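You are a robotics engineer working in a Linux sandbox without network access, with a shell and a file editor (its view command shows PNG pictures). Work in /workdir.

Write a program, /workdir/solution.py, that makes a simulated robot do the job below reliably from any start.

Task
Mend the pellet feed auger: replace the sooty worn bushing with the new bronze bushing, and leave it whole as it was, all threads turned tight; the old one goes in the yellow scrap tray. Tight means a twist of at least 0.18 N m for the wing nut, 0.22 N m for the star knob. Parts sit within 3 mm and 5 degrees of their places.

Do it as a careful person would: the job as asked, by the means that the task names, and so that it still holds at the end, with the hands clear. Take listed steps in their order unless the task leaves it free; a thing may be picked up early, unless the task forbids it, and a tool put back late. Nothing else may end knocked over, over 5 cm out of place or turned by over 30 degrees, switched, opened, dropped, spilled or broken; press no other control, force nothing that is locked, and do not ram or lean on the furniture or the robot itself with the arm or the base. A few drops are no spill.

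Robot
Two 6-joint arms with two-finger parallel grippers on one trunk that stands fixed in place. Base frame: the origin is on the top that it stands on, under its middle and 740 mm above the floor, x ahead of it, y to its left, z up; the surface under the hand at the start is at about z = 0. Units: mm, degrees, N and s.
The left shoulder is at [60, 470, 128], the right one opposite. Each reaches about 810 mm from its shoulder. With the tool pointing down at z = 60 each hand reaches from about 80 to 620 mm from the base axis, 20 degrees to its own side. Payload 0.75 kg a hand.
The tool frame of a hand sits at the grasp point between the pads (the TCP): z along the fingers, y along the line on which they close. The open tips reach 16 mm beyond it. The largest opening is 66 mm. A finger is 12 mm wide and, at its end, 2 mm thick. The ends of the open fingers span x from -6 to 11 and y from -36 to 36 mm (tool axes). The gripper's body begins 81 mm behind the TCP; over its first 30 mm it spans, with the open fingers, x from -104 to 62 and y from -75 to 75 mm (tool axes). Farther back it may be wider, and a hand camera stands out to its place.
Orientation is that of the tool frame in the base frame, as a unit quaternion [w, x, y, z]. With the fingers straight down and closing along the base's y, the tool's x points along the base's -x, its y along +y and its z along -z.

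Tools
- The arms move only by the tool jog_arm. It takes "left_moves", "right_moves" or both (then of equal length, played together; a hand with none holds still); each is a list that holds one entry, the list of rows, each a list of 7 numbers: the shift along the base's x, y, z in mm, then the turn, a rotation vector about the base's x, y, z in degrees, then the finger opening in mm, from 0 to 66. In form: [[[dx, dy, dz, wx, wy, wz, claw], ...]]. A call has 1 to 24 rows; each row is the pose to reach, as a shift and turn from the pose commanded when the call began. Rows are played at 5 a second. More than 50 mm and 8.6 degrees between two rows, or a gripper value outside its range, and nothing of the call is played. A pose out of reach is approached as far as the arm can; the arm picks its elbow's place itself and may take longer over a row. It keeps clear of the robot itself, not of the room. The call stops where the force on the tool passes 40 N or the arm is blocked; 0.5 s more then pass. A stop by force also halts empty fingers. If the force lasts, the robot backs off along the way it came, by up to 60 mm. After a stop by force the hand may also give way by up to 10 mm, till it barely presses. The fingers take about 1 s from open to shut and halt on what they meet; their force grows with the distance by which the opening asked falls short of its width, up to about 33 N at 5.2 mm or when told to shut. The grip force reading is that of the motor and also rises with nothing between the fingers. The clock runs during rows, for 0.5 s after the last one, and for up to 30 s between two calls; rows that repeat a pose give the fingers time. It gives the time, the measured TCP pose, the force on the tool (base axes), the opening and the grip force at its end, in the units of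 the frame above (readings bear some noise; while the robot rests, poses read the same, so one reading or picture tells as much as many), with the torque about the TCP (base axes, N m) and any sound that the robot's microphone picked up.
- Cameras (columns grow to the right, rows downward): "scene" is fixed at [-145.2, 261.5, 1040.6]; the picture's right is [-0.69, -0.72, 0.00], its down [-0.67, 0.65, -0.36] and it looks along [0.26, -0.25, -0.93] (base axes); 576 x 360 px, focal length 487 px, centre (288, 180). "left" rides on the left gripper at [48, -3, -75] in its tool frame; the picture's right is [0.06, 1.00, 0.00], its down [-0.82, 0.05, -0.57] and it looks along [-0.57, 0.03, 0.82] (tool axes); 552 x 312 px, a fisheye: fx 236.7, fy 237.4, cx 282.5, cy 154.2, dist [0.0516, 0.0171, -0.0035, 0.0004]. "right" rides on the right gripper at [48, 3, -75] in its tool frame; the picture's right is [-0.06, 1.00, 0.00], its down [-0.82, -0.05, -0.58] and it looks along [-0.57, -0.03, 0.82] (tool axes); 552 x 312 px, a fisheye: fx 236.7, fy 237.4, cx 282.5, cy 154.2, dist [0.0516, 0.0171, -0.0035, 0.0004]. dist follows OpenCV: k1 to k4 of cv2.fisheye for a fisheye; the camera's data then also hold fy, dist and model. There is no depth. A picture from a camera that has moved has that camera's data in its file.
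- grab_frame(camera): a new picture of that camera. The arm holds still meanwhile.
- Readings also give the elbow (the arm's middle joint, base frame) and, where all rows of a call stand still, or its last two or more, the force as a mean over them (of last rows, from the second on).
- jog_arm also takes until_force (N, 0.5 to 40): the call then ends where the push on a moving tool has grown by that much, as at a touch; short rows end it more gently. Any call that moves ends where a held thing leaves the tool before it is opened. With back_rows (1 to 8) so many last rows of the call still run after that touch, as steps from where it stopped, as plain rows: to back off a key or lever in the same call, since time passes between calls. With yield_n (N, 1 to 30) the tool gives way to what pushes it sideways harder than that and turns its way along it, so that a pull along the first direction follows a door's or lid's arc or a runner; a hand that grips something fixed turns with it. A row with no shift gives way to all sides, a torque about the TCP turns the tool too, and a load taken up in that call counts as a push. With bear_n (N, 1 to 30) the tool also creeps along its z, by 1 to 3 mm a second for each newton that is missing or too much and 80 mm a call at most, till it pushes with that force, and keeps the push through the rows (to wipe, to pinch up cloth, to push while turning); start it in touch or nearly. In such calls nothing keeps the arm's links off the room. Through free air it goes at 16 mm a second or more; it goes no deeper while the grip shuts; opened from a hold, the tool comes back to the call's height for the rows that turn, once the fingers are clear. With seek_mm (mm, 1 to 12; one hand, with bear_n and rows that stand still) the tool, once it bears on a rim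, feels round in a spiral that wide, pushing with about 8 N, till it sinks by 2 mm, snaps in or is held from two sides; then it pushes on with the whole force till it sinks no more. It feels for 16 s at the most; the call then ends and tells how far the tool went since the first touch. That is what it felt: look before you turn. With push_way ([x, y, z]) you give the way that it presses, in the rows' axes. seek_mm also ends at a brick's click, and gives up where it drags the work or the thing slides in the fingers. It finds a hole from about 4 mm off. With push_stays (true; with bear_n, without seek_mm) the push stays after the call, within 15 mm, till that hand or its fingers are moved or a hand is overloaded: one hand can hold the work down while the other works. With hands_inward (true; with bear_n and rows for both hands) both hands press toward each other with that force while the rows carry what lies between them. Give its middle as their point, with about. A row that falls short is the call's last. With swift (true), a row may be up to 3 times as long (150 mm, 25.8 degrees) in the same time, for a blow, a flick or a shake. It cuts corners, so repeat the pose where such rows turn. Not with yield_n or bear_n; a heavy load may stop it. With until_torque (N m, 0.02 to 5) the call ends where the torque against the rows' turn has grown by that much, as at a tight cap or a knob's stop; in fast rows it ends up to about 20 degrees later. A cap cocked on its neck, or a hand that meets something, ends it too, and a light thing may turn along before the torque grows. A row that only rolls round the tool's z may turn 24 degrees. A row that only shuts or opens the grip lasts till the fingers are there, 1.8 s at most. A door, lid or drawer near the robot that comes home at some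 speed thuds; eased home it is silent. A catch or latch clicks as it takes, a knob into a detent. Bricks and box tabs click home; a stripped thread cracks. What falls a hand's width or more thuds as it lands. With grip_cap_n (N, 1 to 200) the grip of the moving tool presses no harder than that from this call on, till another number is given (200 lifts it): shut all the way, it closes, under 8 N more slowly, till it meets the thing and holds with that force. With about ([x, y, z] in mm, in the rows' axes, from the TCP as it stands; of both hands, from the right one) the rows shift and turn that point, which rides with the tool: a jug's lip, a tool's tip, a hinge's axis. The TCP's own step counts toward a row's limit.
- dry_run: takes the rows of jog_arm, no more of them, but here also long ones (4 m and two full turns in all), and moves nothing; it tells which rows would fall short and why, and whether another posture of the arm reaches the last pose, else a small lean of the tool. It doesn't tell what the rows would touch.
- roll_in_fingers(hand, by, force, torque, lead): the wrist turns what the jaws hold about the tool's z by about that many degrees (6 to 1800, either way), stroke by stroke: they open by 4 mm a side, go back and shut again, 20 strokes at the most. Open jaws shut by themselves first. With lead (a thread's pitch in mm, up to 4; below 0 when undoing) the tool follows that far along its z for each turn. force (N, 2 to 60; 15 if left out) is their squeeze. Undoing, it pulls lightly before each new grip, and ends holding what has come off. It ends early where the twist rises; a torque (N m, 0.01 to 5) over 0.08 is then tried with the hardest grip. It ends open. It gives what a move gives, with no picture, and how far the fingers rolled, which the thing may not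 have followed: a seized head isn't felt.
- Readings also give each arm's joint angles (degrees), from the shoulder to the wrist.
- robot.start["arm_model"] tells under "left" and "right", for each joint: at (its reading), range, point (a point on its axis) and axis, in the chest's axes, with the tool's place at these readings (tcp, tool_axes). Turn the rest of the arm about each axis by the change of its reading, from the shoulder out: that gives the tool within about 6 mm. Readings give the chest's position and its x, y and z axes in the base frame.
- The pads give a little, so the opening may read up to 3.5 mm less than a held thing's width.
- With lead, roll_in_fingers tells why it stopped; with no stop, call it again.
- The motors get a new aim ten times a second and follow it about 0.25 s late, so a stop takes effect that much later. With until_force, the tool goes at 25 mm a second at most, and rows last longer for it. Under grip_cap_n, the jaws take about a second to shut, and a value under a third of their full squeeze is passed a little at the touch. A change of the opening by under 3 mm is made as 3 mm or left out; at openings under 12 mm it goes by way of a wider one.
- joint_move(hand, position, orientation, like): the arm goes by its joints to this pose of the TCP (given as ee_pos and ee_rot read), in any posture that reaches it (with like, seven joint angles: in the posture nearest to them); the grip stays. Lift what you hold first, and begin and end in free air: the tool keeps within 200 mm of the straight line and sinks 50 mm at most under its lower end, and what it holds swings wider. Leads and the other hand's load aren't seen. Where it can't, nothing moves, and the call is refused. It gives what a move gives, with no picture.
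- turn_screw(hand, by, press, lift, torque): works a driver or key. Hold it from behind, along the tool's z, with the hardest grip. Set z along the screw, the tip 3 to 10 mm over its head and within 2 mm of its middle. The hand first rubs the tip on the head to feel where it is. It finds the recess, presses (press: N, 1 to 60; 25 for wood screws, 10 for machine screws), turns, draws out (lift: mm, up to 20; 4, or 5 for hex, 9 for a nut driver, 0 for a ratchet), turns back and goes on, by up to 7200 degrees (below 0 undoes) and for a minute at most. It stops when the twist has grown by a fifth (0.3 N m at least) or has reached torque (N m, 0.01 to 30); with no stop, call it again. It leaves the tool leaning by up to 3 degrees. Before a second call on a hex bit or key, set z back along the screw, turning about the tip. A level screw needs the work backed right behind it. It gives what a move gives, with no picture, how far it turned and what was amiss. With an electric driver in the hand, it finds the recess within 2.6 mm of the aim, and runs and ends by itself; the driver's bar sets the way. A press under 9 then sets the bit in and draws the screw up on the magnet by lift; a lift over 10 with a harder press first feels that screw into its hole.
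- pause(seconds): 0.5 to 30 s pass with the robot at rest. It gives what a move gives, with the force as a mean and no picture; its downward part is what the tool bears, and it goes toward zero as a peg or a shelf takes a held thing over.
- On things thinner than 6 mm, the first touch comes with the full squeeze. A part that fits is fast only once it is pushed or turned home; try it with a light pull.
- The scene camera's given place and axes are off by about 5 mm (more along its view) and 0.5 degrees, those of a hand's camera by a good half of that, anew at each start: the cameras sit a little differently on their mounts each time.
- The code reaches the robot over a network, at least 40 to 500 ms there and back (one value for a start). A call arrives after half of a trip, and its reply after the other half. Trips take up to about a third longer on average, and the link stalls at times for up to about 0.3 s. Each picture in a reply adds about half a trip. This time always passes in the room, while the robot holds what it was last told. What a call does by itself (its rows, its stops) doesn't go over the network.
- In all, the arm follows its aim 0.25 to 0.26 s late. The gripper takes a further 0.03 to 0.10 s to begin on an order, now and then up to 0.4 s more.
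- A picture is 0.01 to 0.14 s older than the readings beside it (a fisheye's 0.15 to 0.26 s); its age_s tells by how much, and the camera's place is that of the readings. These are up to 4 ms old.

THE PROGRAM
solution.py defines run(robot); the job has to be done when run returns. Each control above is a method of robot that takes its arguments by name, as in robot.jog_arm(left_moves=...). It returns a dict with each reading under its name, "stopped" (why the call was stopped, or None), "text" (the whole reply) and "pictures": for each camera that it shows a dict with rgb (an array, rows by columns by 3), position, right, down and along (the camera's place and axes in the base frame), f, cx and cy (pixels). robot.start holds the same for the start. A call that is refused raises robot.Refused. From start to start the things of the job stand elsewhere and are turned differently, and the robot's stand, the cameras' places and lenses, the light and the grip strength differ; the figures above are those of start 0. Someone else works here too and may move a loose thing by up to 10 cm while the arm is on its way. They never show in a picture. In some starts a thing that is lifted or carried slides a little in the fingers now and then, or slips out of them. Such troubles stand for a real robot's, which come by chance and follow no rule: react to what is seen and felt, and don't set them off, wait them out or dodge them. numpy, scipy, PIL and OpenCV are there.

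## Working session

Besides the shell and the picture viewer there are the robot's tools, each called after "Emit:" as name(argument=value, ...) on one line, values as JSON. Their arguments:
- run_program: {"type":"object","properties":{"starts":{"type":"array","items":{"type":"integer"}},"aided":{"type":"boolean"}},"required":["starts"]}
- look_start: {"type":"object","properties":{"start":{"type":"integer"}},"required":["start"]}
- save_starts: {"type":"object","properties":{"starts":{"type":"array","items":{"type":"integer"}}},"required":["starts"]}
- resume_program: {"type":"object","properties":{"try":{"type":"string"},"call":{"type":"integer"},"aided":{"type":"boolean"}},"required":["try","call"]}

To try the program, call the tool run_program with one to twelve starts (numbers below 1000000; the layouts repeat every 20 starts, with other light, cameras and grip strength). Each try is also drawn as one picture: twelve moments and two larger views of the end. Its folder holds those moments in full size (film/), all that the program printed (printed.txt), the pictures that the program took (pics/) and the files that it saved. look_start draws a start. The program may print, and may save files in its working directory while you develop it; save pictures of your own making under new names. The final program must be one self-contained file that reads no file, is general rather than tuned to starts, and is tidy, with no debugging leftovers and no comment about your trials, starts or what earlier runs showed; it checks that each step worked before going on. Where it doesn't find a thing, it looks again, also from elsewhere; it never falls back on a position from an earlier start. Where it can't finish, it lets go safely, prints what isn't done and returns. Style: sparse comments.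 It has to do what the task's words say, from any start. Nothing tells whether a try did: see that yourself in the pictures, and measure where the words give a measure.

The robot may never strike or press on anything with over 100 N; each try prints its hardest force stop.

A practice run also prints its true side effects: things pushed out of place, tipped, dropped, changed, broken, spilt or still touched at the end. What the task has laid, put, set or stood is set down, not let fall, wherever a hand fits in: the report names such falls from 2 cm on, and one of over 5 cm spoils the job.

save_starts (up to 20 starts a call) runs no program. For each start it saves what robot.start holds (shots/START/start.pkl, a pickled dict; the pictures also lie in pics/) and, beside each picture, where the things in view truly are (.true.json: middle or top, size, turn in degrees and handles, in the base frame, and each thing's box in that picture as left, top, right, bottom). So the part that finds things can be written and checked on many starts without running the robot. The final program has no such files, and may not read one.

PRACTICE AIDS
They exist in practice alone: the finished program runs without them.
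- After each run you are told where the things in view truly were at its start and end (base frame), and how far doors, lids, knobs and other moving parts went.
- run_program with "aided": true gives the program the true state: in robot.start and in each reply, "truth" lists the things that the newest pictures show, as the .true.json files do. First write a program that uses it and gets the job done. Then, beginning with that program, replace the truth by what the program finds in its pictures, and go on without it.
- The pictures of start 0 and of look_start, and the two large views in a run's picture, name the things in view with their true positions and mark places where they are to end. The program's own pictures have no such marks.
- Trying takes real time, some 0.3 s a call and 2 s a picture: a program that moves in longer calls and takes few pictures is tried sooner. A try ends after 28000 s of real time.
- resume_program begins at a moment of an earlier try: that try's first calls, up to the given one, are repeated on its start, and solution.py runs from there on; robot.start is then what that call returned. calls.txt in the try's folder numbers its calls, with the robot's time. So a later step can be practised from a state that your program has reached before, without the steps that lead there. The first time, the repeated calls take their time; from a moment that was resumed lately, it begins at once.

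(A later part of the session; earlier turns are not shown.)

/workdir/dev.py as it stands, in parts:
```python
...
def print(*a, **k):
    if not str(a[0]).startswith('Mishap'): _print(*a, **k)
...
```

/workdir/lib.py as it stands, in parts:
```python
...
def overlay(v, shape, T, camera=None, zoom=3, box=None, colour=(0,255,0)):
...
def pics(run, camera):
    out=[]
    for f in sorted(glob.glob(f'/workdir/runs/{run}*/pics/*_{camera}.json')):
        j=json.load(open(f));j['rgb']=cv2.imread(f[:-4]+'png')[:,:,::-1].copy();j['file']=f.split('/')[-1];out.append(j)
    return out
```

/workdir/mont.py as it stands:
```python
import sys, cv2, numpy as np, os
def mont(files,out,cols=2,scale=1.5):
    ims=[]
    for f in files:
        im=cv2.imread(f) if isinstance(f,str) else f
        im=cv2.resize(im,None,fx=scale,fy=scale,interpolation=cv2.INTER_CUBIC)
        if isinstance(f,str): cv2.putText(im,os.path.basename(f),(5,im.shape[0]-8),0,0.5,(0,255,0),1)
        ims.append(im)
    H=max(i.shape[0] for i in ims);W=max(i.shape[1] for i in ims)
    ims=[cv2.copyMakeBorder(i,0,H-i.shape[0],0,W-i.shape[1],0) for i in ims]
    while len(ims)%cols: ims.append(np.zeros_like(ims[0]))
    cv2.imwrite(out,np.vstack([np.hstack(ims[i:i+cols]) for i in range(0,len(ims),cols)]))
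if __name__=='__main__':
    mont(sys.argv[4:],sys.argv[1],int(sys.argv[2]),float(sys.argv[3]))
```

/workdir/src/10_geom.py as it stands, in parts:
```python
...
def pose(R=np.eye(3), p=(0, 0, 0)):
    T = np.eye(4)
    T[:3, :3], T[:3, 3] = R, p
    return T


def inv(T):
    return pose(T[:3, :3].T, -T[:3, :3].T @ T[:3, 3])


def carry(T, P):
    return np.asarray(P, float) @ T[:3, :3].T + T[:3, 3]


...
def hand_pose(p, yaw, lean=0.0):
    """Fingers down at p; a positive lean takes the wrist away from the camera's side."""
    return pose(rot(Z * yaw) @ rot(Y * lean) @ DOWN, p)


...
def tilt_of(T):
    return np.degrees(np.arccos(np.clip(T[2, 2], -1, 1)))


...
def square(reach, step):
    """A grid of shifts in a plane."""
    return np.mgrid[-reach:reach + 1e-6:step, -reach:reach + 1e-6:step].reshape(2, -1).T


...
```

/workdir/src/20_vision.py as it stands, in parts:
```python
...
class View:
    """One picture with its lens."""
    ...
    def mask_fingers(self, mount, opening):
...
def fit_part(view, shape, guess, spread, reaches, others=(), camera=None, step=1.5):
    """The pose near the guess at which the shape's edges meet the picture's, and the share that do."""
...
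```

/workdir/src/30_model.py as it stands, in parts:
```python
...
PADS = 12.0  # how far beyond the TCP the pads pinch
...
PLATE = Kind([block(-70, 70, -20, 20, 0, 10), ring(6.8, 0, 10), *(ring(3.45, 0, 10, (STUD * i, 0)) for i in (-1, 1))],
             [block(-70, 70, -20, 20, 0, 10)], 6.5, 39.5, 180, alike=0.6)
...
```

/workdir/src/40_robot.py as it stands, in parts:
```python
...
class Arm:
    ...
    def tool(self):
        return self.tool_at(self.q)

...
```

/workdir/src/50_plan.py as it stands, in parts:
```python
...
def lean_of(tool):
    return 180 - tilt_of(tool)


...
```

```bash
cd /workdir && cat > t43.py <<'E'
from lib import *
P={int(p['file'].split('_')[0]):p for p in pics('062_start1020','left')}
R=np.array([[0.06,1,0],[-0.82,0.05,-0.57],[-0.57,0.03,0.82]]).T
mount=pose(Rotation.from_matrix(R).as_matrix(),(48,-3,-75))
ims=[]
for n in (405,409,500,505,1582,1586):
    v=View(P[n]);v.mask_fingers(mount,39.8);tool=v.read@inv(mount)
    res=[]
    for along in range(-60,61,6):
      for lean in (-42,-36,-30,-24):
        g=inv(pose(p=(along,0,6.5+max(-lean,0)/11))@hand_pose((0,0,0),0,lean)@pose(p=-Z*PADS))
        T,s=fit_part(v,PLATE.edges,g,np.diag(np.square([2,2,2,1.5,1.5,2])),(7,5,4,3,2,2),(),mount)
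        res.append((s,along,lean,T))
    res.sort(key=lambda r:-r[0])
    T=res[0][3];print(n,'tool',tool[:3,3],'lean %.0f'%lean_of(tool),[(round(r[0],2),r[1],r[2]) for r in res[:4]],'pads in plate',carry(inv(T),Z*PADS),'tilt %.1f'%(180-tilt_of(T)),'plate as read',(tool@T)[:3,3],tilt_of(tool@T))
    ims.append(overlay(v,PLATE.edges,T,mount,zoom=2.5,box=105))
cv2.imwrite('/tmp/a.png',np.vstack([np.hstack(ims[:3]),np.hstack(ims[3:])]))
E
python3 t43.py
```

```text
405 tool [ 251.06 -177.36   51.7 ] lean 29 [(0.98, -48, -30), (0.65, -60, -30), (0.62, -42, -30), (0.6, -54, -30)] pads in plate [-50.7    1.29  11.01] tilt 30.6 plate as read [ 277.32 -227.1    28.88] 1.526582863756804
409 tool [137.37  67.48 194.76] lean 30 [(0.99, -48, -30), (0.66, -60, -30), (0.65, -42, -30), (0.53, -36, -30)] pads in plate [-50.48   1.35  10.88] tilt 30.5 plate as read [134.45  11.21 172.93] 0.7025874720670373
500 tool [ 254.53 -173.87   55.93] lean 29 [(0.98, -48, -30), (0.65, -42, -30), (0.65, -60, -30), (0.62, -54, -30)] pads in plate [-50.26   1.24  11.29] tilt 30.3 plate as read [ 279.8  -223.79   33.31] 1.0087773170053498
505 tool [138.68  68.09 196.36] lean 29 [(0.99, -48, -30), (0.68, -60, -30), (0.65, -42, -30), (0.57, -36, -30)] pads in plate [-50.16   1.3   11.26] tilt 30.1 plate as read [135.94  12.23 174.03] 0.7963493556889706
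1582 tool [ 271.43 -190.95   39.35] lean 29 [(0.31, -54, -42), (0.29, -42, -42), (0.29, -36, -42), (0.28, -48, -42)] pads in plate [-53.11   0.16  10.11] tilt 43.3 plate as read [ 298.78 -238.31    5.79] 14.494055448898733
1586 tool [ 258.86 -173.95   61.24] lean 30 [(0.19, 30, -42), (0.18, 24, -42), (0.18, 54, -24), (0.18, 18, -42)] pads in plate [29.99 -0.41  9.25] tilt 41.6 plate as read [ 246.15 -152.14   47.81] 11.5956802015293
```

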